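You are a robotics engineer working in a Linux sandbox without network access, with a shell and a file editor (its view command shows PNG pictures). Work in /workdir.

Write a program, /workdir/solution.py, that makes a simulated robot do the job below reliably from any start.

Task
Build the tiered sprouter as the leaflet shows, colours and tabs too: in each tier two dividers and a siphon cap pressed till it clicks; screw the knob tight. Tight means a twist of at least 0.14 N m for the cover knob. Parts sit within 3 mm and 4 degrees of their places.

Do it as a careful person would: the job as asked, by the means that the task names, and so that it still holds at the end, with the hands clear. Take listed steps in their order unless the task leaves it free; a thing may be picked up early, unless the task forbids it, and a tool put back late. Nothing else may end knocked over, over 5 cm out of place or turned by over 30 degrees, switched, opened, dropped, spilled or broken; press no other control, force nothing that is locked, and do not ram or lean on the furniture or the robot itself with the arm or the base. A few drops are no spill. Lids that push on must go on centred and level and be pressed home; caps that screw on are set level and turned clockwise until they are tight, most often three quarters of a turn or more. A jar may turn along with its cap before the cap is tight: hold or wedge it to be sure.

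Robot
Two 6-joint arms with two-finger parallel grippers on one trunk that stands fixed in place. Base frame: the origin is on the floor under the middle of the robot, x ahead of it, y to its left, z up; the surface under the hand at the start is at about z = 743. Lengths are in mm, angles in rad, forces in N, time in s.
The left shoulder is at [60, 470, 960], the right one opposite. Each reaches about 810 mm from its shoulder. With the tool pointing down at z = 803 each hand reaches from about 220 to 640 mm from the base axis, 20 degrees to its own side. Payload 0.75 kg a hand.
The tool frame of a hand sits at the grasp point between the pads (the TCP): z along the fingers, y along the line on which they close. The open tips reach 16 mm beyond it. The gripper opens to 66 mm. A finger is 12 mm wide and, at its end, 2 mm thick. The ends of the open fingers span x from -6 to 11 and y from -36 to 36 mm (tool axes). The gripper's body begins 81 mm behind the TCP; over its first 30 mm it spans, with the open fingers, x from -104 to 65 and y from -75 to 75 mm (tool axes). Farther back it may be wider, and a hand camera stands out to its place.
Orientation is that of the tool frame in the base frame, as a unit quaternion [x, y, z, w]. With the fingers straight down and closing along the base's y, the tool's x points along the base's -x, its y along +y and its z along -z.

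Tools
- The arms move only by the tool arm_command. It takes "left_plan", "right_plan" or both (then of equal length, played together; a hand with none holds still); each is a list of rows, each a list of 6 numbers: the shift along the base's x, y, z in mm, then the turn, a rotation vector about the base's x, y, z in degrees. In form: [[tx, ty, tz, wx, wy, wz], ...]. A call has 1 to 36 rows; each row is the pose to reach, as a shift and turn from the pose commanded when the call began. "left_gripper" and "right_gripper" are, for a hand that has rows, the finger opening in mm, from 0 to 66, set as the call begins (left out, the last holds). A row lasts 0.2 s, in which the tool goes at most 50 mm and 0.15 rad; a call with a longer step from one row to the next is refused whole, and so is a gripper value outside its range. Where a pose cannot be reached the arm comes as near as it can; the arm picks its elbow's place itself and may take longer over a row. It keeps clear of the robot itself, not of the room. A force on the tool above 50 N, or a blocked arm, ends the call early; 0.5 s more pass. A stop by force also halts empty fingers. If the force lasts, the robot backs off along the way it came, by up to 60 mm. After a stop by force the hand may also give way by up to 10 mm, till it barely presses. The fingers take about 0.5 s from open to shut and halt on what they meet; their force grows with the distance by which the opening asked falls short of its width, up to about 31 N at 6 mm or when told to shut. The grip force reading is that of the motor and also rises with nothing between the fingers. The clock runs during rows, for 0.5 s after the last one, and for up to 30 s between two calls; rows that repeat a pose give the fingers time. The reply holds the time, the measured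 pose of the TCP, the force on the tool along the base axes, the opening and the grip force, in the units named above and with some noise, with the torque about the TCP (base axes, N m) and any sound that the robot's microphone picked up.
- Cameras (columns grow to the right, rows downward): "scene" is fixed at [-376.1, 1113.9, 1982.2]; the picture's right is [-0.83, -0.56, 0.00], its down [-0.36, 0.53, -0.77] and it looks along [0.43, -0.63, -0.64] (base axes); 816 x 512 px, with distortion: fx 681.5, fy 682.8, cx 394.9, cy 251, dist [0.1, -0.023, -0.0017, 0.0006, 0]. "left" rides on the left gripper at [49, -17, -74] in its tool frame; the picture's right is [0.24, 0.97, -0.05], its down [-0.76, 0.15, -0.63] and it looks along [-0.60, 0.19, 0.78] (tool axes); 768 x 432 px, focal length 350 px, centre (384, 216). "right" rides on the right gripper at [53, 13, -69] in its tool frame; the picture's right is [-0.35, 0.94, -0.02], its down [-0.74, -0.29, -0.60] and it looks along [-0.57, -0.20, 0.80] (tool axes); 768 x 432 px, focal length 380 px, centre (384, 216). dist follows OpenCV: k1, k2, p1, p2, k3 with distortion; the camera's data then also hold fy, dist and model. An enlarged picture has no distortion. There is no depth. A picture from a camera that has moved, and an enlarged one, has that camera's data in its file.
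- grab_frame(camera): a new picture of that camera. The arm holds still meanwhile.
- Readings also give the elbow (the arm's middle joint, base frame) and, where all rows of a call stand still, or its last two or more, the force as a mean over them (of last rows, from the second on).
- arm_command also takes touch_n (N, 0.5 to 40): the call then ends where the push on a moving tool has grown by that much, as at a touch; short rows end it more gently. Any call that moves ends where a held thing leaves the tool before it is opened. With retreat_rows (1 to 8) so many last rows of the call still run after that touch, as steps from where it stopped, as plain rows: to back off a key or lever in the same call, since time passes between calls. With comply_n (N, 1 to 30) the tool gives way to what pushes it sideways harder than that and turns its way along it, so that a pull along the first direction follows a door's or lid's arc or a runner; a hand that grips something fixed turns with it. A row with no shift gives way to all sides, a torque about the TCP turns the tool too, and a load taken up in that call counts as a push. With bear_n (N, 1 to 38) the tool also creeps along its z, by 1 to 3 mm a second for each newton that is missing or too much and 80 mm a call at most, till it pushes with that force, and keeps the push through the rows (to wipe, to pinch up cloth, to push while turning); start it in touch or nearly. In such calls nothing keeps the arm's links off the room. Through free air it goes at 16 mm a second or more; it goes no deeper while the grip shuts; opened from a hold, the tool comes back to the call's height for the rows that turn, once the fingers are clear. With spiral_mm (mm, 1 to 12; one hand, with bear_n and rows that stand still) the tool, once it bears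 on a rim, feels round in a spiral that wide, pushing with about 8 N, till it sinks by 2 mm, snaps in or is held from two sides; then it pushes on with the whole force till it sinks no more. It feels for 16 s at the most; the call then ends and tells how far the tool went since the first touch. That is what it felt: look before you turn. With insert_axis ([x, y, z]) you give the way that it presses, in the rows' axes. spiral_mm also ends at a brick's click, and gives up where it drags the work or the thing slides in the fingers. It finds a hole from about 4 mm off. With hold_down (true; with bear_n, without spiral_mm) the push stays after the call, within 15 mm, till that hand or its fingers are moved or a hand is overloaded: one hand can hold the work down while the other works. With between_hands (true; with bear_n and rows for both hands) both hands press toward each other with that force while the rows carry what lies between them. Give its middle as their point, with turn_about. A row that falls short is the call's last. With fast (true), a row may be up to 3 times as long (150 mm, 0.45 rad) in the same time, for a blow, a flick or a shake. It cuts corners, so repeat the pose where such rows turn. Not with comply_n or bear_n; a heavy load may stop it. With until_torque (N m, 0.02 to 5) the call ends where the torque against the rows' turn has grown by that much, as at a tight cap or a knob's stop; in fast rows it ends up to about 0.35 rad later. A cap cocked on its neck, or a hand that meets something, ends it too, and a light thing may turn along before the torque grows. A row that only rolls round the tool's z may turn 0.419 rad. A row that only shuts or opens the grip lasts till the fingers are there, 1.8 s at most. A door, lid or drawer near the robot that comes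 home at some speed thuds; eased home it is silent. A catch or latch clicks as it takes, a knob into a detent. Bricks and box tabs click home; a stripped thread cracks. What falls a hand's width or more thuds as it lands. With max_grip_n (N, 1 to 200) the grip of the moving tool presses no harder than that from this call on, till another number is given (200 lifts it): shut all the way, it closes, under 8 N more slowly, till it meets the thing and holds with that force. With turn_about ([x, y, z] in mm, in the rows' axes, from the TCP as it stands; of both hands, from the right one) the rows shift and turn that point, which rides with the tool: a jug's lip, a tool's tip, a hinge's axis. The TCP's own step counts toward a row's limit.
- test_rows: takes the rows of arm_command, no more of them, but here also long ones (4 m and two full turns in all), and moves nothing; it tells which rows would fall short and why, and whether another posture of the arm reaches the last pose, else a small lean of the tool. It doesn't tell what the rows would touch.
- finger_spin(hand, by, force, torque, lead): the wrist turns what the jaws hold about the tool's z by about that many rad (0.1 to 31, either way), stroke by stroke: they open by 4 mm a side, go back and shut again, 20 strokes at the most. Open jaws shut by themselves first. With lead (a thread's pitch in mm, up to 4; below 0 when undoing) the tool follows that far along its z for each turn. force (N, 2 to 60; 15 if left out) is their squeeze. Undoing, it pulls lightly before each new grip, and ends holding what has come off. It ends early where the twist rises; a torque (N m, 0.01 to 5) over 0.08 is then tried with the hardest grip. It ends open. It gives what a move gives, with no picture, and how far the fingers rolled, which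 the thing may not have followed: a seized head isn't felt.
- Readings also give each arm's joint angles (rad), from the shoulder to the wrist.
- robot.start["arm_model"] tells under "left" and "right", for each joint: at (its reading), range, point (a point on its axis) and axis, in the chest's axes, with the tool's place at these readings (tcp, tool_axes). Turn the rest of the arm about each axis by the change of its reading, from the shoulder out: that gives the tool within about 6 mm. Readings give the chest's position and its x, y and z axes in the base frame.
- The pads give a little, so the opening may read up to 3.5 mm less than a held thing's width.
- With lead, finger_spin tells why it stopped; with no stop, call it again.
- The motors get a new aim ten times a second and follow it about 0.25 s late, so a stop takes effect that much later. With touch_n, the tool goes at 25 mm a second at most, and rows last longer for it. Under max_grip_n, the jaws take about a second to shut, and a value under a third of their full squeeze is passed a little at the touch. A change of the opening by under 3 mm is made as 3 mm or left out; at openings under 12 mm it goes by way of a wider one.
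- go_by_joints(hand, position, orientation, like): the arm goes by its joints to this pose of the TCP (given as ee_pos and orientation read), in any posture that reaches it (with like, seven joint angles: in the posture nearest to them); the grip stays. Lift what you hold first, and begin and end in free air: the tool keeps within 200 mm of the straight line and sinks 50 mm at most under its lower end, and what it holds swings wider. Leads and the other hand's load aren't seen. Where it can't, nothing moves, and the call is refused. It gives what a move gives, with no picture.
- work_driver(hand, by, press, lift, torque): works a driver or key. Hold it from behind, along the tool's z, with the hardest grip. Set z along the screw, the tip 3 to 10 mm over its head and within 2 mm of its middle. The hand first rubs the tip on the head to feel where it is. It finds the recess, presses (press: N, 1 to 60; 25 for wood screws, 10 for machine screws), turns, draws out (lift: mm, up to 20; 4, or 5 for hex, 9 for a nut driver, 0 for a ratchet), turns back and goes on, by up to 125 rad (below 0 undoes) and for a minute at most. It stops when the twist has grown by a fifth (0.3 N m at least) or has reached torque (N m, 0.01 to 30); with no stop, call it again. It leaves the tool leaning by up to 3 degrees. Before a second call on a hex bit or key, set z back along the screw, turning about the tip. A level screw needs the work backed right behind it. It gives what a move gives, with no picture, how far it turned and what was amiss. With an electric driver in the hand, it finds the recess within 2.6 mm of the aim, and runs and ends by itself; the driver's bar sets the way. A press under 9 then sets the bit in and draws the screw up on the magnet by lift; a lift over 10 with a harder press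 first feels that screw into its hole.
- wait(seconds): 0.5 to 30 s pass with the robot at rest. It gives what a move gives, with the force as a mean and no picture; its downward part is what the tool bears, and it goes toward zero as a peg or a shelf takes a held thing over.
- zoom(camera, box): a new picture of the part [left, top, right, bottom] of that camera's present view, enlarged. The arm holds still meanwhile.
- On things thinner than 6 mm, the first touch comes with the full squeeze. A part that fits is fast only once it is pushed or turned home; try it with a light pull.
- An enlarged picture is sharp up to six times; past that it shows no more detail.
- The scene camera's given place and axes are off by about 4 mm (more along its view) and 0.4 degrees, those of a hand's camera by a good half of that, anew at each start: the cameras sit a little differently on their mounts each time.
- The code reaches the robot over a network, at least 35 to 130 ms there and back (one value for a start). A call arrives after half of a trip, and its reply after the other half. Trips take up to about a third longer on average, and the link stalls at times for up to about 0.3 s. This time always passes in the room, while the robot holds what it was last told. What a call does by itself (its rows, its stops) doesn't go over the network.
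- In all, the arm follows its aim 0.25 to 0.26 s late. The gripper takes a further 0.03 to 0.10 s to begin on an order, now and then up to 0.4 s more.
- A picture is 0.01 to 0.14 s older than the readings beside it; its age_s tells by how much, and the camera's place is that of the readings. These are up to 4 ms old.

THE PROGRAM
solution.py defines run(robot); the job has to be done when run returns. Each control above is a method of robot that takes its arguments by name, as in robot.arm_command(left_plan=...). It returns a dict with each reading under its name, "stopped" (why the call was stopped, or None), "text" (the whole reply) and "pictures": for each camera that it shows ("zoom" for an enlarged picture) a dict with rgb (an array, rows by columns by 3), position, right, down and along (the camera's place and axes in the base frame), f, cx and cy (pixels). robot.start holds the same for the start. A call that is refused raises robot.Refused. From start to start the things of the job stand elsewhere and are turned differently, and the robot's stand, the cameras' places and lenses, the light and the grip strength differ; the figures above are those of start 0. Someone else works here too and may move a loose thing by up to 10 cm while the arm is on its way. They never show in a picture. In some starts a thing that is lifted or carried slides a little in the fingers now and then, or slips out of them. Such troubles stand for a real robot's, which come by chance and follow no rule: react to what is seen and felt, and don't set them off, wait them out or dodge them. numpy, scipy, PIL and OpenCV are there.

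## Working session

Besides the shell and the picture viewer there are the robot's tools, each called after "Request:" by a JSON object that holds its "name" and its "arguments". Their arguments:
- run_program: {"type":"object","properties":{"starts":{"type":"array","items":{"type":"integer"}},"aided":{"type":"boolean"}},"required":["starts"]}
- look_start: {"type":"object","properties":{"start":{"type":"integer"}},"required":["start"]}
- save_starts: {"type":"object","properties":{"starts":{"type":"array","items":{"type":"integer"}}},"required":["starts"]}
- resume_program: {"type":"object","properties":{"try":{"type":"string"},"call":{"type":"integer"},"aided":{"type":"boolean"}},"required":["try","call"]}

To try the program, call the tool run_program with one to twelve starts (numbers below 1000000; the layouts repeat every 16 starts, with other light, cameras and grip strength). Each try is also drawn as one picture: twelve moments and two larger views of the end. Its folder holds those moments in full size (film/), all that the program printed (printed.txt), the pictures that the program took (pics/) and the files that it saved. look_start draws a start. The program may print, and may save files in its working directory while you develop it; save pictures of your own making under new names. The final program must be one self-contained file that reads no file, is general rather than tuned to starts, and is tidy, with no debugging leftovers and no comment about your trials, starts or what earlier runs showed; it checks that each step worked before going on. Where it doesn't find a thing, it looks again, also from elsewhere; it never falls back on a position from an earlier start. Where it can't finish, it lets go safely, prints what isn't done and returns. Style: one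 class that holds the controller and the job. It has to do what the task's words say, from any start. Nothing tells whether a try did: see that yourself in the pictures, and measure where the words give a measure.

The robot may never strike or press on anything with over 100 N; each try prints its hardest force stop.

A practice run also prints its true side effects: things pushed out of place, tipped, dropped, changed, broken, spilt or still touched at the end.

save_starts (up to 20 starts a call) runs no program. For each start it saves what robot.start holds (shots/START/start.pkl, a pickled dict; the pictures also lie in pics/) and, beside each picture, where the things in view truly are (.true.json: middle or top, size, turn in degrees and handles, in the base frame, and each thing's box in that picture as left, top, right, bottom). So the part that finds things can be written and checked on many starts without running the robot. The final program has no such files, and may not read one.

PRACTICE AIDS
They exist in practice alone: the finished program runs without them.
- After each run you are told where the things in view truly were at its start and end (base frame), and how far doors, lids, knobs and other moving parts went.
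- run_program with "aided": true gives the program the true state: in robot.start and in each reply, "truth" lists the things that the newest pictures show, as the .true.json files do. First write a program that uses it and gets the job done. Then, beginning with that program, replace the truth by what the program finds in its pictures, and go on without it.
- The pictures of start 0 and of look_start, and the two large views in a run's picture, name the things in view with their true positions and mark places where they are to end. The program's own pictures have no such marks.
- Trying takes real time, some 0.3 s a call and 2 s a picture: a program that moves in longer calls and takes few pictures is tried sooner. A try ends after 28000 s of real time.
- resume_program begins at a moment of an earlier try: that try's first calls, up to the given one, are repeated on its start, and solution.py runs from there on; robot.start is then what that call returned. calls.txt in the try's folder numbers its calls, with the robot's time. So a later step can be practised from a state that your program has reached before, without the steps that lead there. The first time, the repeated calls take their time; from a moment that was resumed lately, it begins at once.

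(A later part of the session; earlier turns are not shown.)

```bash
cd /workdir; wc -l dev/*.py; cat dev/p3*.py
```

```text
   145 dev/dbg.py
   126 dev/fit0.py
    72 dev/kin.py
   463 dev/p1.py
   438 dev/p2.py
   283 dev/p3.py
   143 dev/p4.py
   491 dev/p5.py
   132 dev/p6.py
  2293 total
    # ------------------------------------------------------------ moving

    def read(self, reply):
        """Takes in a reply's readings. The farther a hand has moved, the less is known of its remaining error."""
        self.reply = reply
        self.sounds += str(reply.get('heard') or '')
        for arm in self.arms:
            joints = np.delete(reply[f'{arm.name}_joint angles'], 2) * SENSES[arm.name]
            frames = links(arm.shoulder, joints)
            slopes = tool_slopes(frames)[:3]
            miss = reply[f'{arm.name}_ee_pos'] - frames[-1][:3, 3]
            joints += slopes.T @ np.linalg.solve(slopes @ slopes.T + 2e4 * np.eye(3), miss)
            if arm.joints is not None:
                kept = np.exp(-norm((joints - arm.joints) * (2, 2, 1.5, 1, 1, .5)))
                self.state[arm.at] *= kept
                self.covariance[arm.at] *= kept
                self.covariance[:, arm.at] *= kept
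                self.covariance[arm.at, arm.at] += (1 - kept ** 2) * (self.doubt * WANDER) ** 2
            arm.joints, arm.load = joints, levers(frames)
            arm.width, arm.force = reply[f'{arm.name}_width'], np.array(reply[f'{arm.name}_force'])
            for side, finger in arm.fingers.items():
                finger.home = shift(y=side * arm.width / 2)

    def other(self, arm):
        return self.right if arm is self.left else self.left

    def solve(self, arm, poses):
        """The joint readings at which the tool truly has the poses, and the strain of that (infinite: impossible)."""
        offsets, sag, stand = np.split(self.state[arm.errors], [6, 12])
        joints, stretch = joints_for(arm.shoulder + stand, poses @ inv(nudged(arm.home, self.state[arm.at])))
        joints = joints - offsets - sag * levers(links(arm.shoulder, joints))
        room = np.minimum(joints - LOWEST_JOINTS, HIGHEST_JOINTS - joints).min(-1)
        strain = ramp(stretch, STRETCH - 25, STRETCH) ** 2 + ramp(room, .25, 0) ** 2 + .02 * joints[..., 5] ** 2
        return joints, np.where((stretch < STRETCH) & (room > 0), strain, np.inf)

    def tool_at(self, arm, joints):
        """The tool's true poses at these joint readings."""
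        offsets, sag, stand = np.split(self.state[arm.errors], [6, 12])
        true = joints + offsets + sag * levers(links(arm.shoulder, joints))
        return links(arm.shoulder + stand, true)[-1] @ nudged(arm.home, self.state[arm.at])

    def send(self, arm, aims, **options):
        """Commands a row for each set of joint angles, with more between them where a step would be too long.

        A stop leaves both arms commanded to about where they are; the next free move shows how far off that is.
        """
        rows = []
        for start, end in zip([arm.aim, *aims], aims):
            poses = links(arm.shoulder, np.linspace(start, end, int(abs(end - start).max() / .17) + 2))[-1]
            steps = np.array([change_between(*pair) for pair in zip(poses, poses[1:])])
            count = len(steps) * max(norm(steps[:, :3], axis=1).max() / 48, norm(steps[:, 3:], axis=1).max() / .145)
            rows += list(np.linspace(start, end, int(count) + 2)[1:])
        for first in range(0, len(rows), 36):
            chunk = np.array([arm.aim, *rows[first:first + 36]])
            origin, *poses = links(arm.shoulder, chunk)[-1]
            plan = [(change_between(origin, pose) * np.repeat([1, 180 / pi], 3)).tolist() for pose in poses]
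            self.read(self.robot.arm_command(**{f'{arm.name}_plan': plan}, **options))
            arm.aim = chunk[-1]
            if self.reply['stopped']:
                for one in self.arms:
                    one.aim, one.adrift = one.joints.copy(), True
                return False
        return True

    def go_by_joints(self, arm, joints):
        """Moves the arm in a way that leaves it with a commanded pose that is known exactly."""
        pose = links(arm.shoulder, joints)[-1]
        self.read(self.robot.go_by_joints(hand=arm.name, position=pose[:3, 3].tolist(),
                                          orientation=Rotation.from_matrix(pose[:3, :3]).as_quat().tolist(),
                                          like=np.insert(joints * SENSES[arm.name], 2, 0).tolist()))
        arm.aim, arm.adrift = joints, False

    def follow(self, arm, waypoints, pace=1., opening=None, free=True):
        """Goes through joint readings, commanding each joint as far off as its sag and friction need.

        The pace is a share of the top speed. A move that is free of contact refines what is known of the friction.
        """
        path = np.array([arm.joints, *waypoints])
        poses = links(arm.shoulder, path)[-1]
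        steps = [change_between(start, end) for start, end in zip(poses, poses[1:])]
        spans = [max(norm(step[:3]) / 44, norm(step[3:]) / .135, abs(change).max() / .16, 1e-3)
                 for step, change in zip(steps, np.diff(path, axis=0))]
        marks = np.r_[0, np.cumsum(spans)]
        times, speed = [marks[-1]], .05
        while times[-1] > speed:
            times.append(times[-1] - speed)
            speed = min(2.6 * speed, pace)
        times = np.array([0, *times[::-1]])
        rows = np.transpose([np.interp(times, marks, joint) for joint in path.T])
        legs = np.diff(path, axis=0)[np.clip(np.searchsorted(marks, times) - 1, 0, len(steps) - 1)]
        lag, aims = arm.joints - arm.aim, []
        for row, leg, up, down in zip(rows, legs, *(resting_lags(arm.shoulder, rows) + arm.bias[:, None])):
            lag = np.select([leg > 1e-9, leg < -1e-9], [up, down], np.clip(lag, .8 * up + .2 * down, .2 * up + .8 * down))
            aims.append(row - lag)
        options = {}
        if opening is not None and opening != arm.opening:
            arm.opening, options = opening, {f'{arm.name}_gripper': float(opening), 'max_grip_n': 200}
        finished = self.send(arm, [*aims, aims[-1]], **options)
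        miss = arm.joints - path[-1]
        free = free and finished and norm(arm.force) < 16
        if free and arm.adrift:
            arm.aim = arm.aim + miss
        elif free and abs(miss).max() < .04:
            moved = np.array([legs[-1] > 1e-9, legs[-1] < -1e-9])
            arm.bias = np.clip(arm.bias + (.5 * moved + .15 * moved[::-1]) * miss, -.02, .02)
        return finished

    def economical(self, arm, pose):
        """Joint readings for a pose, leaving still those joints whose coarse steps would do more harm than good."""
        joints = self.solve(arm, pose)[0]
        slopes = tool_slopes(links(arm.shoulder, joints)) / np.array([.3, .3, 1., .008, .008, .005])[:, None]
        best = (np.inf, None)
        for moving in np.indices((2,) * 6).reshape(6, -1).T.astype(bool):
            change = np.zeros(6)
            change[moving] = np.linalg.lstsq(slopes[:, moving], slopes @ (joints - arm.joints), rcond=None)[0]
            cost = ((slopes @ (joints - arm.joints - change)) ** 2).sum() + ((.0011 * slopes[:, moving]) ** 2).sum()
            best = min(best, (cost, change), key=lambda choice: choice[0])
        return arm.joints + best[1]

    def glide(self, arm, pose, pace=.35, tries=1, tolerance=.5, **options):
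        """A short straight move, repeated till the tool is over the place to within the tolerance."""
        for attempt in range(tries):
            miss = change_between(self.pose(arm), pose)
            joints = self.economical(arm, pose)
            close = norm(miss[:2]) < tolerance and abs(miss[Z]) < 3 * tolerance and norm(miss[3:]) < .03 * tolerance
            if attempt and (close or (joints == arm.joints).all()):
                break
            if abs(joints - arm.joints).max() > .8 or not self.follow(arm, [joints], pace, **options):
                return False
        return True

    def grip(self, arm, opening, force=200):
        arm.opening = opening
        return self.send(arm, [arm.aim] * (2 if force == 200 else 6), max_grip_n=force,
                         **{f'{arm.name}_gripper': float(opening)})

    def sink(self, arm, depth):
        """Lowers the tool by the shoulder alone, which doesn't thrust it aside when it meets something."""
        slope = tool_slopes(links(arm.shoulder, arm.joints))[Z, 1]
        return self.follow(arm, [arm.joints - (0, depth / slope, 0, 0, 0, 0)], .05, free=False)

    def bear(self, arm, push, easing=.6):
        """Bends the joints' springs so that the tool, which touches something, reads so many N down and less sideways."""
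        lacking = ((0, 0, push) - arm.force) * (easing, easing, 1)
        bend = -lacking @ tool_slopes(links(arm.shoulder, arm.joints))[:3] / STIFFNESS
        return self.send(arm, arm.aim + np.outer((.5, 1, 1, 1, 1), bend))

    def stir(self, arm, radius, toward):
        """Commands the tool, wagging a little, once round a small circle whose middle drifts by a shift."""
        joints, angles = [0, 1, 4], np.r_[around(8), 0]
        slopes = tool_slopes(links(arm.shoulder, arm.joints))[:3, joints]
        bends = np.zeros((len(angles) + 3, 6))
        bends[:, joints] = np.outer(ramp(np.arange(len(bends)), -1, 4), np.linalg.solve(slopes, toward))
        bends[:-3, 0] += radius * np.cos(angles) / norm(slopes[:, 0])
        bends[:-3, 4] += .7 * radius * np.sin(angles) / HAND
        bends[:-3, 5] += radius * np.sin(2 * angles) / 150
        return self.send(arm, arm.aim + bends)

    def beyond(self, points, *more):
        """How far points lie beyond the area over which the parts are spread, widened to take in some more corners."""
        corners = [apply(self.placing(t), t.model.corners)[:, :2] for t in self.known() if t.parent not in self.arms]
        corners = np.vstack([self.area, *corners])
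        self.area = corners[ConvexHull(corners).vertices]
        sides = ConvexHull(np.vstack([self.area, *more])).equations
        return (points[..., :2] @ sides[:, :2].T + sides[:, 2]).max(-1)

    @staticmethod
    def distance_to(mask, points):
        """How far points lie from the cells of the ground map that the mask marks."""
        distances = MAP_CELL * (np.minimum(cv2.distanceTransform((~mask).astype('u1'), cv2.DIST_L2, 5), 500) - .5)
        cells = np.clip(np.rint((points[..., :2] - MAP_LOW) / MAP_CELL), 0, np.array(mask.shape) - 1).astype(int)
        return distances[cells[..., X], cells[..., Y]]

    def clearance(self, arm, poses, opening, load=None, but=None):
        """For each tool pose: the room round the fingers and their load, under them, round the rest of the arm, and
        toward the other hand."""
        spheres = hand_spheres(opening, arm.camera.home)
        if load:
            held = apply(inv(self.pose(arm)) @ self.placing(load), load.model.corners)
            pairs = np.random.default_rng(0).integers(len(held), size=(2, 150))
            spheres = np.vstack([spheres, np.pad(np.vstack([held, held[pairs].mean(0)]), ((0, 0), (0, 1)))])
        forearm = apply(links(arm.shoulder, joints_for(arm.shoulder, poses)[0])[3], block((-70, -140), (0,), (0,)))
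        points, radii = np.hstack([apply(poses, spheres[:, :3]), forearm]), np.r_[spheres[:, 3], 32, 32]
        height = points[..., Z] - self.level(self.table)
        beside = np.where(height < 6, self.distance_to(self.ground_votes.argmax(0) == BOARD, points), np.inf)
        room = np.where(radii > 0, height - 9, beside)
        outside = self.beyond(points, FORECOURT) - 15
        room = np.minimum(room, np.where(outside > -radii, np.maximum(.45 * height - .9 * outside, height - 290), np.inf))
        room = np.minimum(room, np.maximum(points[..., X] - 175, points[..., Z] - 835))
        for thing in self.known():
            if thing is not load and thing is not but:
                near = norm(points - self.middle(thing), axis=-1) < 1.1 * thing.model.radius + radii + 40
                gaps = gap_to(thing.model, apply(inv(self.placing(thing)), points[near]), not thing.fitted)
                room[near] = np.minimum(room[near], gaps * self.size())
        room -= radii
        other, apart = self.other(arm), np.inf
        body = np.vstack([hand_spheres(0, other.camera.home)[:9], [0, 0, -25, 35 + other.width / 2]])
        for pose in [] if but else [self.pose(other), *other.bound_for]:
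            gaps = norm(points[..., None, :] - apply(pose, body[:, :3]), axis=-1) - body[:, 3] - 15
            apart = np.minimum(apart, (gaps.min(-1) - radii).min(-1))
        return Record(fingers=room[:, radii == 0].min(-1), under=height[:, radii == 0].min(-1) - 12,
                      body=room[:, radii > 0].min(-1), apart=apart)

    def route(self, arm, pose, opening):
        """The lowest way to a pose that clears everything, or else the best one. The heavy base is kept low."""
        start, goal = self.pose(arm), self.solve(arm, pose)[0]
        lifts = [0] if arm.held is self.base else [0, 20, 40, 65, 95, 130, 170, 220, 280]
        best = Record(lack=np.inf)
        for z in np.add(min(start[Z, 3], pose[Z, 3]), lifts):
            lifted = [self.solve(arm, shift(z=z - end[Z, 3]) @ end)[0] for end in (start, pose) if z > end[Z, 3] + 5]
            waypoints = np.clip([*lifted, goal], LOWEST_JOINTS - .05, HIGHEST_JOINTS + .02)
            steps = np.vstack([np.linspace(a, b, int(abs(b - a).max() / .04) + 2)
                               for a, b in zip([arm.joints, *waypoints], waypoints)])
            poses = self.tool_at(arm, steps)
            room = self.clearance(arm, poses, max(arm.width, opening or 0), arm.held)
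            rooms = np.array([room.fingers, room.under, room.body, room.apart])
            out, back = (norm(poses[:, :2, 3] - poses[end, :2, 3], axis=1) + 60 * norm(steps[:, 3:] - steps[end, 3:], axis=1)
                         for end in (0, -1))
            wanted = np.minimum(np.minimum(rooms[:, :1] + .4 * out, rooms[:, -1:] + .4 * back) - 3, 22)
            lacks = np.maximum(wanted - rooms, 0).max(1)
            if lacks @ (4, 4, 4, 1) < best.lack - 4:
                best = Record(lack=lacks @ (4, 4, 4, 1), waypoints=waypoints, hindered=lacks[-1] > 15)
            if best.lack < 4:
                break
        return best

    def travel(self, arm, pose, opening=None):
        """Goes to a pose through free air; the other hand makes way if it has to. False if the load is lost."""
        other, arm.parked = self.other(arm), False
        for _ in range(3):
            route = self.route(arm, pose, opening)
            if (route.hindered or route.lack > 40) and not (other.parked or other.held):
                self.park(other)
                route = self.route(arm, pose, opening)
            if self.follow(arm, route.waypoints, .5 if arm.held is self.base else 1, opening):
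                goal = route.waypoints[-1]
                if arm.adrift or abs(arm.joints - goal).max() > .3:
                    with suppress(self.robot.Refused):
                        self.go_by_joints(arm, goal - np.mean(resting_lags(arm.shoulder, goal), 0))
                return True
            if arm.held:
                self.grip(arm, 0)
                if not self.holding(arm.move):
                    return False
            self.glide(arm, shift(z=40) @ self.pose(arm))
        raise RuntimeError(f'the {arm.name} arm is blocked')

    def vantage(self, arm, point, distance, elevation, bearing=None, details=None):
        """A free pose from which the arm's camera sees the point between the fingers, or None.

        The details are points that the other hand should not hide when it gets to where it is bound for.
        """
        bearings, elevations, stretches = np.meshgrid(around(36), elevation + np.array([0, -7, 7, -14, 14, -25]),
                                                      (1, 1.2, 1.5))
        poses = (shift(*point) @ turn(Z, bearings) @ turn(Y, radians(elevations - 90)) @ DOWN
                 @ shift(z=-distance * stretches) @ inv(arm.gaze))
        joints, cost = self.solve(arm, poses)
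        cost += abs(elevations - elevation) / 10 + 3 * (stretches - 1) + .6 * abs(joints - arm.joints).max(-1)
        if bearing is not None:
            swings = np.arccos(np.cos(bearings[..., None] - bearing)).min(-1)
            cost += 4 * swings if details is None else 2.5 * swings ** 2
        if details is not None:
            rays = unit(apply(poses, arm.camera.home[:3, 3])[..., None, :] - details)
            middles = apply(self.other(arm).bound_for[0], BULK[:, :3]) - details[:, None]
            gaps = norm(np.cross(rays[..., None, :], middles), axis=-1) - BULK[:, 3]
            cost += 5 * ramp(gaps.min(-1), 10, -5).mean(-1)
        order = np.argsort(cost, None)[:np.isfinite(cost).sum()]
        for batch in np.array_split(order, len(order) // 12 + 1):
            choices = poses.reshape(-1, 4, 4)[batch]
            room = self.clearance(arm, choices, OPEN)
            for pose in choices[np.min([room.fingers, room.under, room.body, room.apart], 0) > 18]:
                return pose
        return None

    def view_from(self, arm, point, distance, elevation, bearing=None, details=None):
        pose = self.vantage(arm, point, distance, elevation, bearing, details)
        return pose is not None and self.travel(arm, pose, OPEN)

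    def park(self, arm):
        """Takes the hand out of the way, to in front of its shoulder."""
        opening, arm.parked = None if arm.held else OPEN, True
        self.follow(arm, self.route(arm, shift(*arm.shoulder + (290, 0, 40)) @ DOWN, opening).waypoints, opening=opening)
```

```bash
cd /workdir; cat dev/p5*.py
```

```text
    # ------------------------------------------------------------ choosing grips and places

    def holds(self, thing):
        """Ways to take a thing as it lies: tool poses in its frame, and the width that each spans."""
        model, pose = thing.model, self.pose(thing)
        if model.twins is not None or lean(pose) < .3:
            return self.sized(model.grips) @ shift(*-TIP), np.full(len(model.grips), model.across * self.size())
        tilts = np.arange(-45, 46, 7.5)
        heading = np.arctan2(pose[Y, Z], pose[X, Z])
        yaws = around(16 if lean(pose) > 2.8 else 4 if abs(lean(pose) - pi / 2) < .3 else 2)
        tips = shift((5 * abs(np.sin(radians(tilts))) - 6) * np.tan(radians(tilts))) @ pinches(shift(z=-6), tilts)
        grips = product(inv(pose) @ shift(*self.middle(thing)), turn(Z, heading + yaws), tips @ shift(*-TIP))
        return grips, np.where(abs(grips[:, Z, Y]) > .7, model.height, model.across) * self.size()

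    @staticmethod
    def in_hand(thing, grips):
        """The grips, with a round thing's frame turned about its axis so that it lines up with the fingers."""
        if thing.model.twins is not None:
            return grips
        roll = np.where(abs(grips[:, Z, Y]) > .7, np.arctan2(grips[:, Y, Z], grips[:, X, Z]),
                        np.arctan2(-grips[:, X, Y], grips[:, Y, Y]))
        return turn(Z, -roll) @ grips

    def effort(self, arm, poses):
        """The cost of holding the tool at the poses and a little above them."""
        return ((self.solve(arm, poses)[1] + self.solve(arm, shift(z=45) @ poses)[1]) / 2 + 2 * (pi - lean(poses)) ** 2
                + norm(poses[:, :2, 3] - arm.shoulder[:2], axis=1) / 500)

    def crowding(self, arm, poses, opening, thing):
        room = self.clearance(arm, poses, opening, but=thing)
        return (np.maximum(7 - room.fingers, 0) / 4) ** 3 + (np.maximum(16 - room.body, 0) / 8) ** 3

    def plan(self, thing, goals, costs=0., limit=25.):
        """The cheapest way to carry the thing to one of the goal poses, or None."""
        takes, widths = self.holds(thing)
        grips, best = self.in_hand(thing, takes), Record(cost=limit, arm=None)
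        gapes = widths + thing.model.gape - thing.model.across
        for arm, gape in [(arm, gape) for arm in self.arms for gape in set(gapes)]:
            taking = np.where(gapes == gape, self.effort(arm, self.pose(thing) @ takes), np.inf)
            usable = np.flatnonzero(taking < best.cost)
            taking[usable] += self.crowding(arm, self.pose(thing) @ takes[usable], gape, thing)
            usable = np.argsort(taking)[:min((taking < best.cost).sum(), 12000 // len(goals))]
            leaves = product(goals, grips[usable])
            totals = self.effort(arm, leaves) + (np.resize(costs, len(goals))[:, None] + taking[usable]).ravel()
            for batch in np.array_split(np.argsort(totals), len(totals) // 60 + 1):
                if not len(batch) or totals[batch[0]] >= best.cost:
                    break
                totals[batch] += self.crowding(arm, leaves[batch], gape, thing)
                if totals[batch].min() < best.cost:
                    goal, grip = divmod(batch[totals[batch].argmin()], len(usable))
                    best = Record(cost=totals[batch].min(), arm=arm, thing=thing, goal=goals[goal], gape=gape,
                                  take=takes[usable[grip]], grip=grips[usable[grip]], width=widths[usable[grip]])
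        return best if best.arm else None

    def room_round(self, points, but):
        """How far points lie, seen from above, from all known things but one."""
        taken = np.zeros(CELLS.shape[:2], 'u1')
        for thing in self.known():
            if thing is not but:
                fill_hull(taken, ((apply(self.placing(thing), thing.model.corners)[:, :2] - MAP_LOW) / MAP_CELL)[:, ::-1], 1)
        return self.distance_to(taken > 0, points)

    def free_spots(self, thing, arm):
        """A few places on even, bare ground in easy reach of the arm."""
        kinds = self.ground_votes.argmax(0)
        even = np.maximum(self.distance_to(kinds != TABLE, CELLS), self.distance_to(kinds != BOARD, CELLS))
        cost = (6 * ramp(even, 30, 8) ** 2 + 3 * ramp(self.room_round(CELLS, thing), 90, 0) ** 2
                + 9 * ramp(self.beyond(CELLS), 0, 60) ** 2 + norm(CELLS - self.middle(thing)[:2], axis=2) / 400)
        reach = norm(CELLS - arm.shoulder[:2], axis=2)
        cost += ((reach - 390) / 130) ** 2
        cost[(even < 10) | (reach > 560)] = np.inf
        spots, costs = [], []
        while len(spots) < 5 and np.isfinite(cost).any():
            cell = np.unravel_index(cost.argmin(), cost.shape)
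            spots.append(shift(*CELLS[cell], self.level(self.board if kinds[cell] == BOARD else self.table)))
            costs.append(cost[cell])
            cost[norm(CELLS - CELLS[cell], axis=2) < 45] = np.inf
        return np.reshape(spots, (-1, 4, 4)), np.array(costs)

    def site_cost(self, poses):
        """How awkward it would be for the arms to build on a base at these poses."""
        left, right = (norm(poses[:, :2, 3] - arm.shoulder[:2], axis=1) for arm in self.arms)
        crosswise = abs((unit(poses[:, :2, 3] - self.right.shoulder[:2]) * poses[:, :2, X]).sum(1))
        rim = apply(self.placing(self.base, poses), np.vstack([rounded(78, 58, 6, 0)[::4], circle(58, 0, count=4)]))
        return ((np.maximum(left - 510, 0) / 35) ** 2 + 2 * ramp(left, 535, 550) + (np.maximum(right - 560, 0) / 70) ** 2
                + (np.maximum(right - 540, 0) * crosswise / 25) ** 2 + 12 * ramp(np.minimum(left, right), 530, 560) ** 2
                + 4 * ramp(self.room_round(rim, self.base).min(1), 35, 0) ** 2)

    def sites(self):
        """Poses for the base on bare table, and their costs."""
        here = self.pose(self.base)
        under = gap_to(BASE, apply(inv(self.placing(self.base)), np.dstack([CELLS, CELLS[..., 0] * 0 + here[Z, 3]]))) < 10
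        blocked = (self.ground_votes.argmax(0) != TABLE) & ~under | (self.ground_votes.argmax(0) == BOARD) & ~under
        blocked = cv2.morphologyEx(blocked.astype('u1'), cv2.MORPH_OPEN, np.ones((5, 5))) > 0
        poses = product(shift(*np.meshgrid(np.arange(280, 520, 10), np.arange(-100, 130, 10)), here[Z, 3]),
                        turn(Z, around(24)))
        corners = apply(self.placing(self.base, poses), block(np.linspace(-78, 78, 9), np.linspace(-58, 58, 7), (0,)))
        costs = (self.site_cost(poses) + 20 * ramp(self.distance_to(blocked, corners).min(1), 14, -2) ** 2
                 + 20 * ramp(self.beyond(poses[:, :3, 3]), -55, -20) ** 2
                 + norm(poses[:, :3, 3] - here[:3, 3], axis=1) / 200 + .3 * (1 - poses[:, :3, X] @ here[:3, X]))
        order = np.argsort(costs)[:40]
        return poses[order], costs[order]

    # ------------------------------------------------------------ handling

    def make_way(self, arm, pose):
        """Takes the other hand away if it is empty and near the pose."""
        other = self.other(arm)
        if not other.held and norm((apply(self.pose(other), (0, 0, -90)) - apply(pose, (0, 0, -90)))[:2]) < 200:
            self.park(other)

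    def pick(self, move):
        """Takes the thing and lifts it. False if it has gone from its place or isn't in the fingers."""
        arm, thing = move.arm, move.thing
        self.make_way(arm, self.pose(thing) @ move.take)
        self.travel(arm, shift(z=15) @ self.pose(thing) @ move.take @ shift(z=-42), OPEN)
        for height in (24, 0):
            seen = self.track(thing, [self.look(arm, [thing])], (1.5, 1.5, .3, 0, 0, .02), .55)
            thing.doubted = bool(height) and not (seen or thing.doubted)
            if thing.doubted:
                self.lose(thing)
                return False
            self.glide(arm, shift(z=height) @ self.pose(thing) @ move.take, tries=3, tolerance=.8, opening=move.gape)
        self.grip(arm, 0)
        if not max(.4 * move.width, move.width - 4) < arm.width < 1.05 * move.width + 2.8:
            self.grip(arm, move.gape)
            self.glide(arm, shift(z=40) @ self.pose(arm))
            self.lose(thing)
            return False
        arm.held, arm.move, move.origin = thing, move, self.pose(thing)
        self.put(thing, arm, self.pose(arm) @ inv(move.grip), GRASP, apply(self.pose(arm), TIP))
        move.bias = arm.bias.copy()
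        self.glide(arm, shift(z=25) @ self.pose(arm), tries=3, tolerance=4)
        return self.holding(move)

    def holding(self, move):
        """Whether the thing is still between the fingers."""
        if move.arm.held and move.arm.width < .5 * move.width:
            move.arm.held = None
            self.lose(move.thing)
        return move.arm.held is not None

    def carrying(self, move, pose):
        """The tool's pose that gives the held thing this one, or as nearly as level as the arm can reach."""
        grip = inv(self.pose(move.thing)) @ self.pose(move.arm)
        swing = change_between(pose @ grip, pose @ move.grip) * (0, 0, 0, 1, 1, 1)
        poses = np.array([nudged(pose, share * swing) @ grip for share in np.linspace(0, 1, 9)])
        return poses[np.argmax(np.r_[np.isfinite(self.solve(move.arm, poses[:-1])[1]), True])]

    def let_go(self, move, parent, pose, deviations):
        arm = move.arm
        self.release(move)
        arm.held, arm.bias = None, move.bias
        self.put(move.thing, parent, pose, deviations)
        self.glide(arm, shift(z=45) @ self.pose(arm))

    def set_down(self, move, rest):
        """Puts the held thing on the ground at the goal, from where it settles into the resting pose."""
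        arm, thing = move.arm, move.thing
        self.make_way(arm, self.carrying(move, move.goal))
        self.travel(arm, self.carrying(move, shift(z=18) @ move.goal))
        if not self.holding(move):
            return False
        if thing is not self.base:
            self.track_held(thing, [self.look(arm, [thing])])
        self.glide(arm, self.carrying(move, shift(z=6) @ move.goal))
        self.glide(arm, self.carrying(move, shift(z=-1.5) @ move.goal), .1, free=False)
        surface, rise, tipped = self.resting(thing)
        self.let_go(move, surface, rest, (3, 3, min(rise, 1.5), .005, .005, .05))
        self.anchor(thing, arm.camera)
        self.grip(arm, OPEN)
        if not self.track(thing, [self.look(arm, [thing])], least=.7):
            self.lose(thing)
        return thing.known

    def stand_by(self, move):
        """Puts the free hand where it sees the support and is out of the working hand's way."""
        watcher = self.other(move.arm)
        point = apply(self.placing(move.support), (0, 0, -15 if move.thing is self.knob else 30))
        self.make_way(watcher, shift(*point) @ DOWN)
        sweep = turn(Z, around(10 if move.thing is self.knob else 1))
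        move.arm.bound_for = product(shift(z=(0, 45, 90)), self.over(move), sweep, move.grip)
        corners = move.thing.model.corners
        details = apply(self.placing(move.thing, self.over(move)), block(*np.linspace(corners.min(0), corners.max(0), 3).T))
        self.view_from(watcher, point, 310, 40, self.outward(watcher, point), details)
        move.arm.bound_for = []

    def watcher(self, move):
        """The free arm, back at its post if it had to make way."""
        if self.other(move.arm).parked:
            self.stand_by(move)
        return self.other(move.arm)

    def find_stack(self, move):
        """Makes sure, before the working hand shades it, of where the stack stands."""
        watcher = self.watcher(move)
        for least, elevation, swing in ((.55, 55, 0), (.45, 65, .7), (.4, 50, -.7), (.35, 75, 0)):
            self.loosen(self.base, SKID)
            if self.track(move.support, [self.look(watcher, [move.support])], least=least):
                return
            point = self.middle(move.support)
            self.view_from(watcher, point, 380, elevation, self.outward(watcher, point) + swing)
            view, memory = self.look(watcher), self.remember(self.base)
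            self.loosen(self.base, (40, 40, 0, 0, 0, .2))
            if not self.relocate(move.support, view, 140):
                self.recall(self.base, memory)
                self.loosen(self.base, 4 * SKID)
                self.track(move.support, [view])
            self.stand_by(move)
        raise RuntimeError(f'the {move.support.name} was not found again')

    def watch(self, move, touched=False):
        """Measures with both cameras how the thing stands to its support. False if it isn't seen."""
        views = [self.look(arm, [move.support, move.thing], 10) for arm in (self.watcher(move), move.arm)]
        slack = 4 if touched else 1
        found = self.track_held(move.thing, views, slack) if move.arm.held else self.track(move.thing, views, least=.45)
        if found and move.support is not self.base:
            for slack in (.2 * slack, 3):
                self.loosen(self.base, slack * SKID)
                if self.track(move.support, views, least=.4):
                    break
        return found

    def over(self, move, height=0.):
        """The thing's pose at some height over its place."""
        return self.pose(move.support) @ shift(z=height * self.size()) @ move.place

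    def misfit(self, move):
        """How far the thing is beside its place, how high over it its highest foot is, and how much it leans."""
        model, miss = move.thing.model, change_between(self.over(move), self.pose(move.thing))
        corners = apply(inv(self.over(move)) @ self.placing(move.thing), model.corners)
        return Record(aside=norm(miss[:2]) + (model.twins is not None) * model.radius * abs(miss[5]) / 2,
                      height=miss[Z] / self.size(), top=(corners[:, Z] / self.size() - model.corners[:, Z]).max(),
                      lean=norm(miss[3:5]))

    def steer(self, move, height, pace, aside=UPRIGHT, **options):
        return self.glide(move.arm, self.carrying(move, self.over(move, height) @ aside), pace, **options)

    def line_up(self, move, height, aside, touched):
        """Brings the held thing, by sight, level and to some height over its place."""
        for _ in range(3):
            self.steer(move, height, .2, aside, tries=2, tolerance=1)
            if not (self.holding(move) and self.watch(move, touched)):
                break
            if self.misfit(move).aside < 3 and self.misfit(move).lean < .03:
                break
        return self.holding(move)

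    def close_in(self, move, gate, aside):
        """Brings the held thing, by the joint readings, to where sinking a little takes it through the gate."""
        slope = at_point(joint_twists(links(move.arm.shoulder, move.arm.joints)), self.over(move, gate)[:3, 3])[:3, 1]
        drift = slope[:2] / slope[Z]
        for step in range(7):
            miss = change_between(self.over(move, gate) @ aside, self.pose(move.thing))
            if step and norm(miss[:2] - drift * miss[Z]) + move.thing.model.radius * abs(miss[5]) / 2 < .45 + .05 * step:
                break
            above = np.clip(miss[Z] - 1.2, 2, 5)
            self.glide(move.arm, self.carrying(move, shift(*drift * above, above) @ self.over(move, gate) @ aside), .1)

    def knob_caught(self, move):
        """Whether the held knob has caught on its thread: then the cover follows a light pull."""
        arm, start = move.arm, self.pose(move.arm)
        self.glide(arm, shift(z=4) @ start, .05, tries=2, tolerance=.6, free=False)
        lift, level, memory = self.level(arm) - start[Z, 3], self.level(self.cover), self.remember(self.cover)
        self.track(self.cover, [self.look(one, [self.cover]) for one in self.arms], (.7, .7, 4, .02, .02, .005), .4)
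        rise = self.level(self.cover) - level
        self.recall(self.cover, memory)
        self.glide(arm, start, .05, free=False)
        return rise > max(lift / 2, 1)

    def is_past(self, move, gate):
        """Whether the held thing has got below the height at which its way is narrow."""
        if self.misfit(move).top < gate - 1 or move.thing is self.knob:
            self.watch(move, True)
        if move.thing is self.knob:
            return self.knob_caught(move) or self.misfit(move).top < gate - 3.5
        return self.misfit(move).top < gate - 1.8

    def thread(self, move, gate, spread):
        """Tries, a little differently each time, to get the held thing through a narrow part of its way."""
        for attempt, aside in enumerate(shift(*spread * FEELERS.T)):
            if not self.line_up(move, gate + 6, aside, attempt > 0):
                return False
            self.close_in(move, gate, aside)
            self.sink(move.arm, self.misfit(move).height - gate + 5)
            for radius in move.thing.model.stirs:
                if self.holding(move) and self.misfit(move).height > gate - 3.3:
                    back = (self.over(move) @ aside - self.pose(move.thing))[:2, 3]
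                    self.stir(move.arm, radius, (*.7 * back, -.6))
            if self.holding(move) and self.is_past(move, gate):
                return True
        return False

    def lower(self, move, spread):
        """Brings the held thing down to its place on the support."""
        gates = move.thing.model.gates
        self.travel(move.arm, self.carrying(move, self.over(move, gates[0] + 22)))
        if not (self.holding(move) and self.watch(move) and all(self.thread(move, gate, spread) for gate in gates)):
            return False
        if move.thing is self.knob:
            return True
        self.steer(move, -1.5, .08, free=False)
        for push in (12, 17):
            if self.holding(move) and self.misfit(move).height > 2.5:
                self.bear(move.arm, push)
        return self.holding(move) and self.misfit(move).height < 3.2

    def snap(self, arm):
        """Pushes down harder and harder till a click is heard, or till the fingers slide."""
        level = self.level(arm)
        for push in (16, 23, 30, 36, 41):
            if not self.clicked() and not arm.adrift and self.level(arm) > level - 4:
                self.bear(arm, push)

    def clicked(self):
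        return 'snap' in self.sounds or 'click' in self.sounds

    def approach(self, move):
        """Brings the handier hand, as upright as it can be, over a thing that stands in its place."""
        grips = self.holds(move.thing)[0]
        poses = self.over(move) @ grips
        costs = np.array([self.solve(arm, shift(z=12) @ poses)[1] + self.crowding(arm, poses, move.gape, move.thing)
                          + 20 * (pi - lean(poses)) + (arm is not move.arm) for arm in self.arms])
        side, grip = np.unravel_index(costs.argmin(), costs.shape)
        changed, move.arm, move.grip = self.arms[side] is not move.arm, self.arms[side], grips[grip]
        if changed:
            self.stand_by(move)
        self.travel(move.arm, self.over(move, 45) @ move.grip, move.gape)

    def press(self, move, push):
        """Presses on a cap's bevel with both fingertips, which centre on it and drive it down as they close."""
        arm, pose = move.arm, self.over(move, 10.5) @ move.grip
        self.glide(arm, shift(z=8) @ pose, tries=2, tolerance=1, opening=22 * self.size())
        self.glide(arm, pose, .1, tries=4)
        self.grip(arm, 13 * self.size())
        self.sink(arm, 5)
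        for force in (12, push):
            self.bear(arm, force)
        self.grip(arm, 9.5 * self.size())
        self.snap(arm)
        self.grip(arm, 14 * self.size())
        self.release(move)
        self.glide(arm, shift(z=35) @ pose)

    def click_home(self, move):
        """Presses the held cap, which is on its stem, till it clicks: in the grip, then from above."""
        self.snap(move.arm)
        self.let_go(move, move.support, self.over(move), (.5, .5, .5, .008, .008, 0))
        for push in (15, 21, 27, 18, 31):
            if self.clicked():
                return True
            self.approach(move)
            self.find_stack(move)
            if not self.watch(move, True):
                self.lose(move.thing)
                return False
            self.press(move, push)
        return self.clicked()

    def watch_knob(self, move):
        """Measures the stack, which may have turned along, and the knob's height. False if the knob isn't seen."""
        views = [self.look(self.watcher(move), [*self.tiers, self.knob], 20), self.look(move.arm)]
        turning = np.eye(len(self.state))[self.base.at[5]]
        for slack, angle in ((.5, 0), (3, 0), (10, -.12), (10, -.3), (20, -.5), (20, -.7)):
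            self.loosen(self.base, slack * SKID)
            if self.track(self.cover, views, (1.5, 1.5, .2, .002, .002, .01), guess=angle * turning):
                break
        for tier in self.tiers[::-1]:
            self.track(tier, views[:1], 1.5 * SKID, .4)
        return self.track(self.knob, views, (.1, .1, 1, 0, 0, 0), .5)

    def shear(self):
        """The shift that would bring the cover straight over the lowest tier."""
        return (self.pose(self.tiers[0]) - self.pose(self.cover))[:3, 3] * (1, 1, 0)

    def take_knob(self, move, roll):
        """Grips the knob on its stud with the wrist at this roll, drawing it a little toward the base's middle."""
        arm, shear = move.arm, self.shear()
        pose = shift(*shear / max(2, norm(shear))) @ self.over(move, self.misfit(move).height) @ move.grip
        self.follow(arm, [np.r_[arm.joints[:5], roll]])
        self.glide(arm, pose @ turn(Z, roll - self.solve(arm, pose)[0][5]), tries=4, tolerance=.6)
        self.grip(arm, 0)

    def release(self, move):
        self.follow(move.arm, [move.arm.joints], free=False)
        self.grip(move.arm, move.gape)

    def roll(self, arm, angle):
        """Turns the wrist clockwise and returns the twist that is felt."""
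        self.send(arm, [arm.aim + (0, 0, 0, 0, 0, angle)])
        return self.reply[f'{arm.name}_torque'][Z]

    def stroke(self, move, idle):
        """Turns the knob as far as the wrist goes, in short steps when its seat is near. True once it resists."""
        arm = move.arm
        step = 2 * ROLL / (3 if self.misfit(move).height > 2.8 else 24)
        self.sink(arm, 1.5)
        for _ in range(round((ROLL - arm.joints[5]) / step)):
            if self.roll(arm, step) > idle + .06 and np.mean([self.roll(arm, .02) for _ in range(2)]) > idle + .05:
                return True
        return False

    def tighten(self, move, idle):
        """Twists the seated knob, and bears down if need be so that the stack does not turn along. True once tight."""
        arm, twists, level, width = move.arm, [0, 0], self.level(move.arm), move.arm.width
        for more in (0, 7, 0, 6, 6):
            if arm.joints[5] > ROLL or self.level(arm) < level - 6 or arm.width < width - 1:
                break
            if more:
                self.bear(arm, arm.force[Z] + more, 0)
            twists += [self.roll(arm, .04) - idle for _ in range(3)]
            if np.mean(twists[-3:]) > 1.5 * TIGHT:
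                break
        return np.convolve(twists, np.ones(3) / 3).max() > 1.25 * TIGHT

    def straighten(self, move):
        """Takes up the play that the turning has left between the tiers."""
        for _ in range(3):
            if norm(self.shear()) > 1.3:
                self.take_knob(move, np.clip(move.arm.joints[5], -2, 2))
                self.watch_knob(move)
                if norm(self.shear()) > 1:
                    self.glide(move.arm, shift(*self.shear()) @ self.pose(move.arm), .05, tries=2, free=False)
                self.release(move)
                self.watch_knob(move)

    def screw(self, move):
        """Lets go of the knob on its stud and screws it down, stroke by stroke. False if it has come off."""
        self.let_go(move, self.cover, self.over(move, 7), (.3, .3, 1.5, .01, .01, 0))
        self.approach(move)
        if pi - lean(move.grip) > .01:
            raise RuntimeError('the knob is too far away to be turned')
        arm, seen, tight, idle = move.arm, self.watch_knob(move), False, None
        for _ in range(14):
            if tight or not seen:
                break
            self.take_knob(move, -ROLL)
            idle = np.mean([self.roll(arm, .04) for _ in range(6)][1:]) if idle is None else idle
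            tight = self.stroke(move, idle) and self.tighten(move, idle)
            self.release(move)
            seen = self.watch_knob(move)
        if tight:
            self.straighten(move)
        self.release(move)
        self.glide(arm, shift(z=45) @ self.pose(arm))
        if not (tight or seen):
            self.lose(self.knob)
        elif not tight or self.misfit(move).height > 2.5:
            raise RuntimeError('the knob does not screw down tight')
        return tight

    def hold_aside(self, move):
        """Takes the held thing away from over the stack."""
        arm, point = move.arm, self.middle(move.support)
        if norm((self.middle(move.thing) - point)[:2]) < 130:
            clear = move.thing.model.gates[0] + 25
            self.glide(arm, shift(z=max(clear - self.misfit(move).height, 0)) @ self.pose(arm), .15)
            self.travel(arm, shift(*180 * unit((arm.shoulder - point)[:2])) @ self.over(move, clear) @ move.grip)

    def seat(self, move):
        """Sets the held thing into its place and lets it go. Tells whether it then sits right."""
        arm, thing = move.arm, move.thing
        self.sounds = ''
        for spread in (1.6, 3.2, 2.2) if thing in self.large else (1, 2, 1.4):
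            self.hold_aside(move)
            self.find_stack(move)
            lowered = self.lower(move, spread)
            if not arm.held:
                return False
            if lowered:
                break
        else:
            self.hold_aside(move)
            raise RuntimeError(f'the {thing.name} does not go in')
        if thing is self.knob:
            return self.screw(move)
        if thing.model is CAP:
            return self.click_home(move)
        self.let_go(move, move.support, self.pose(thing), (1, 1, 1.5, .02, .02, .01))
        self.grip(arm, OPEN)
        if not self.watch(move, True):
            self.view_from(arm, self.middle(thing), 250, 60)
            self.loosen(thing, (2, 2, 3, .05, .05, .03))
            if not self.watch(move, True):
                return False
        if self.misfit(move).aside > 6.5 or self.misfit(move).top > 4:
            return False
        aside = change_between(self.over(move), self.pose(thing)) * (.7, .7, 0, 0, 0, .7)
        self.put(thing, move.support, nudged(self.over(move), aside), (.7, .7, .2, .001, .001, .005))
        return True
```

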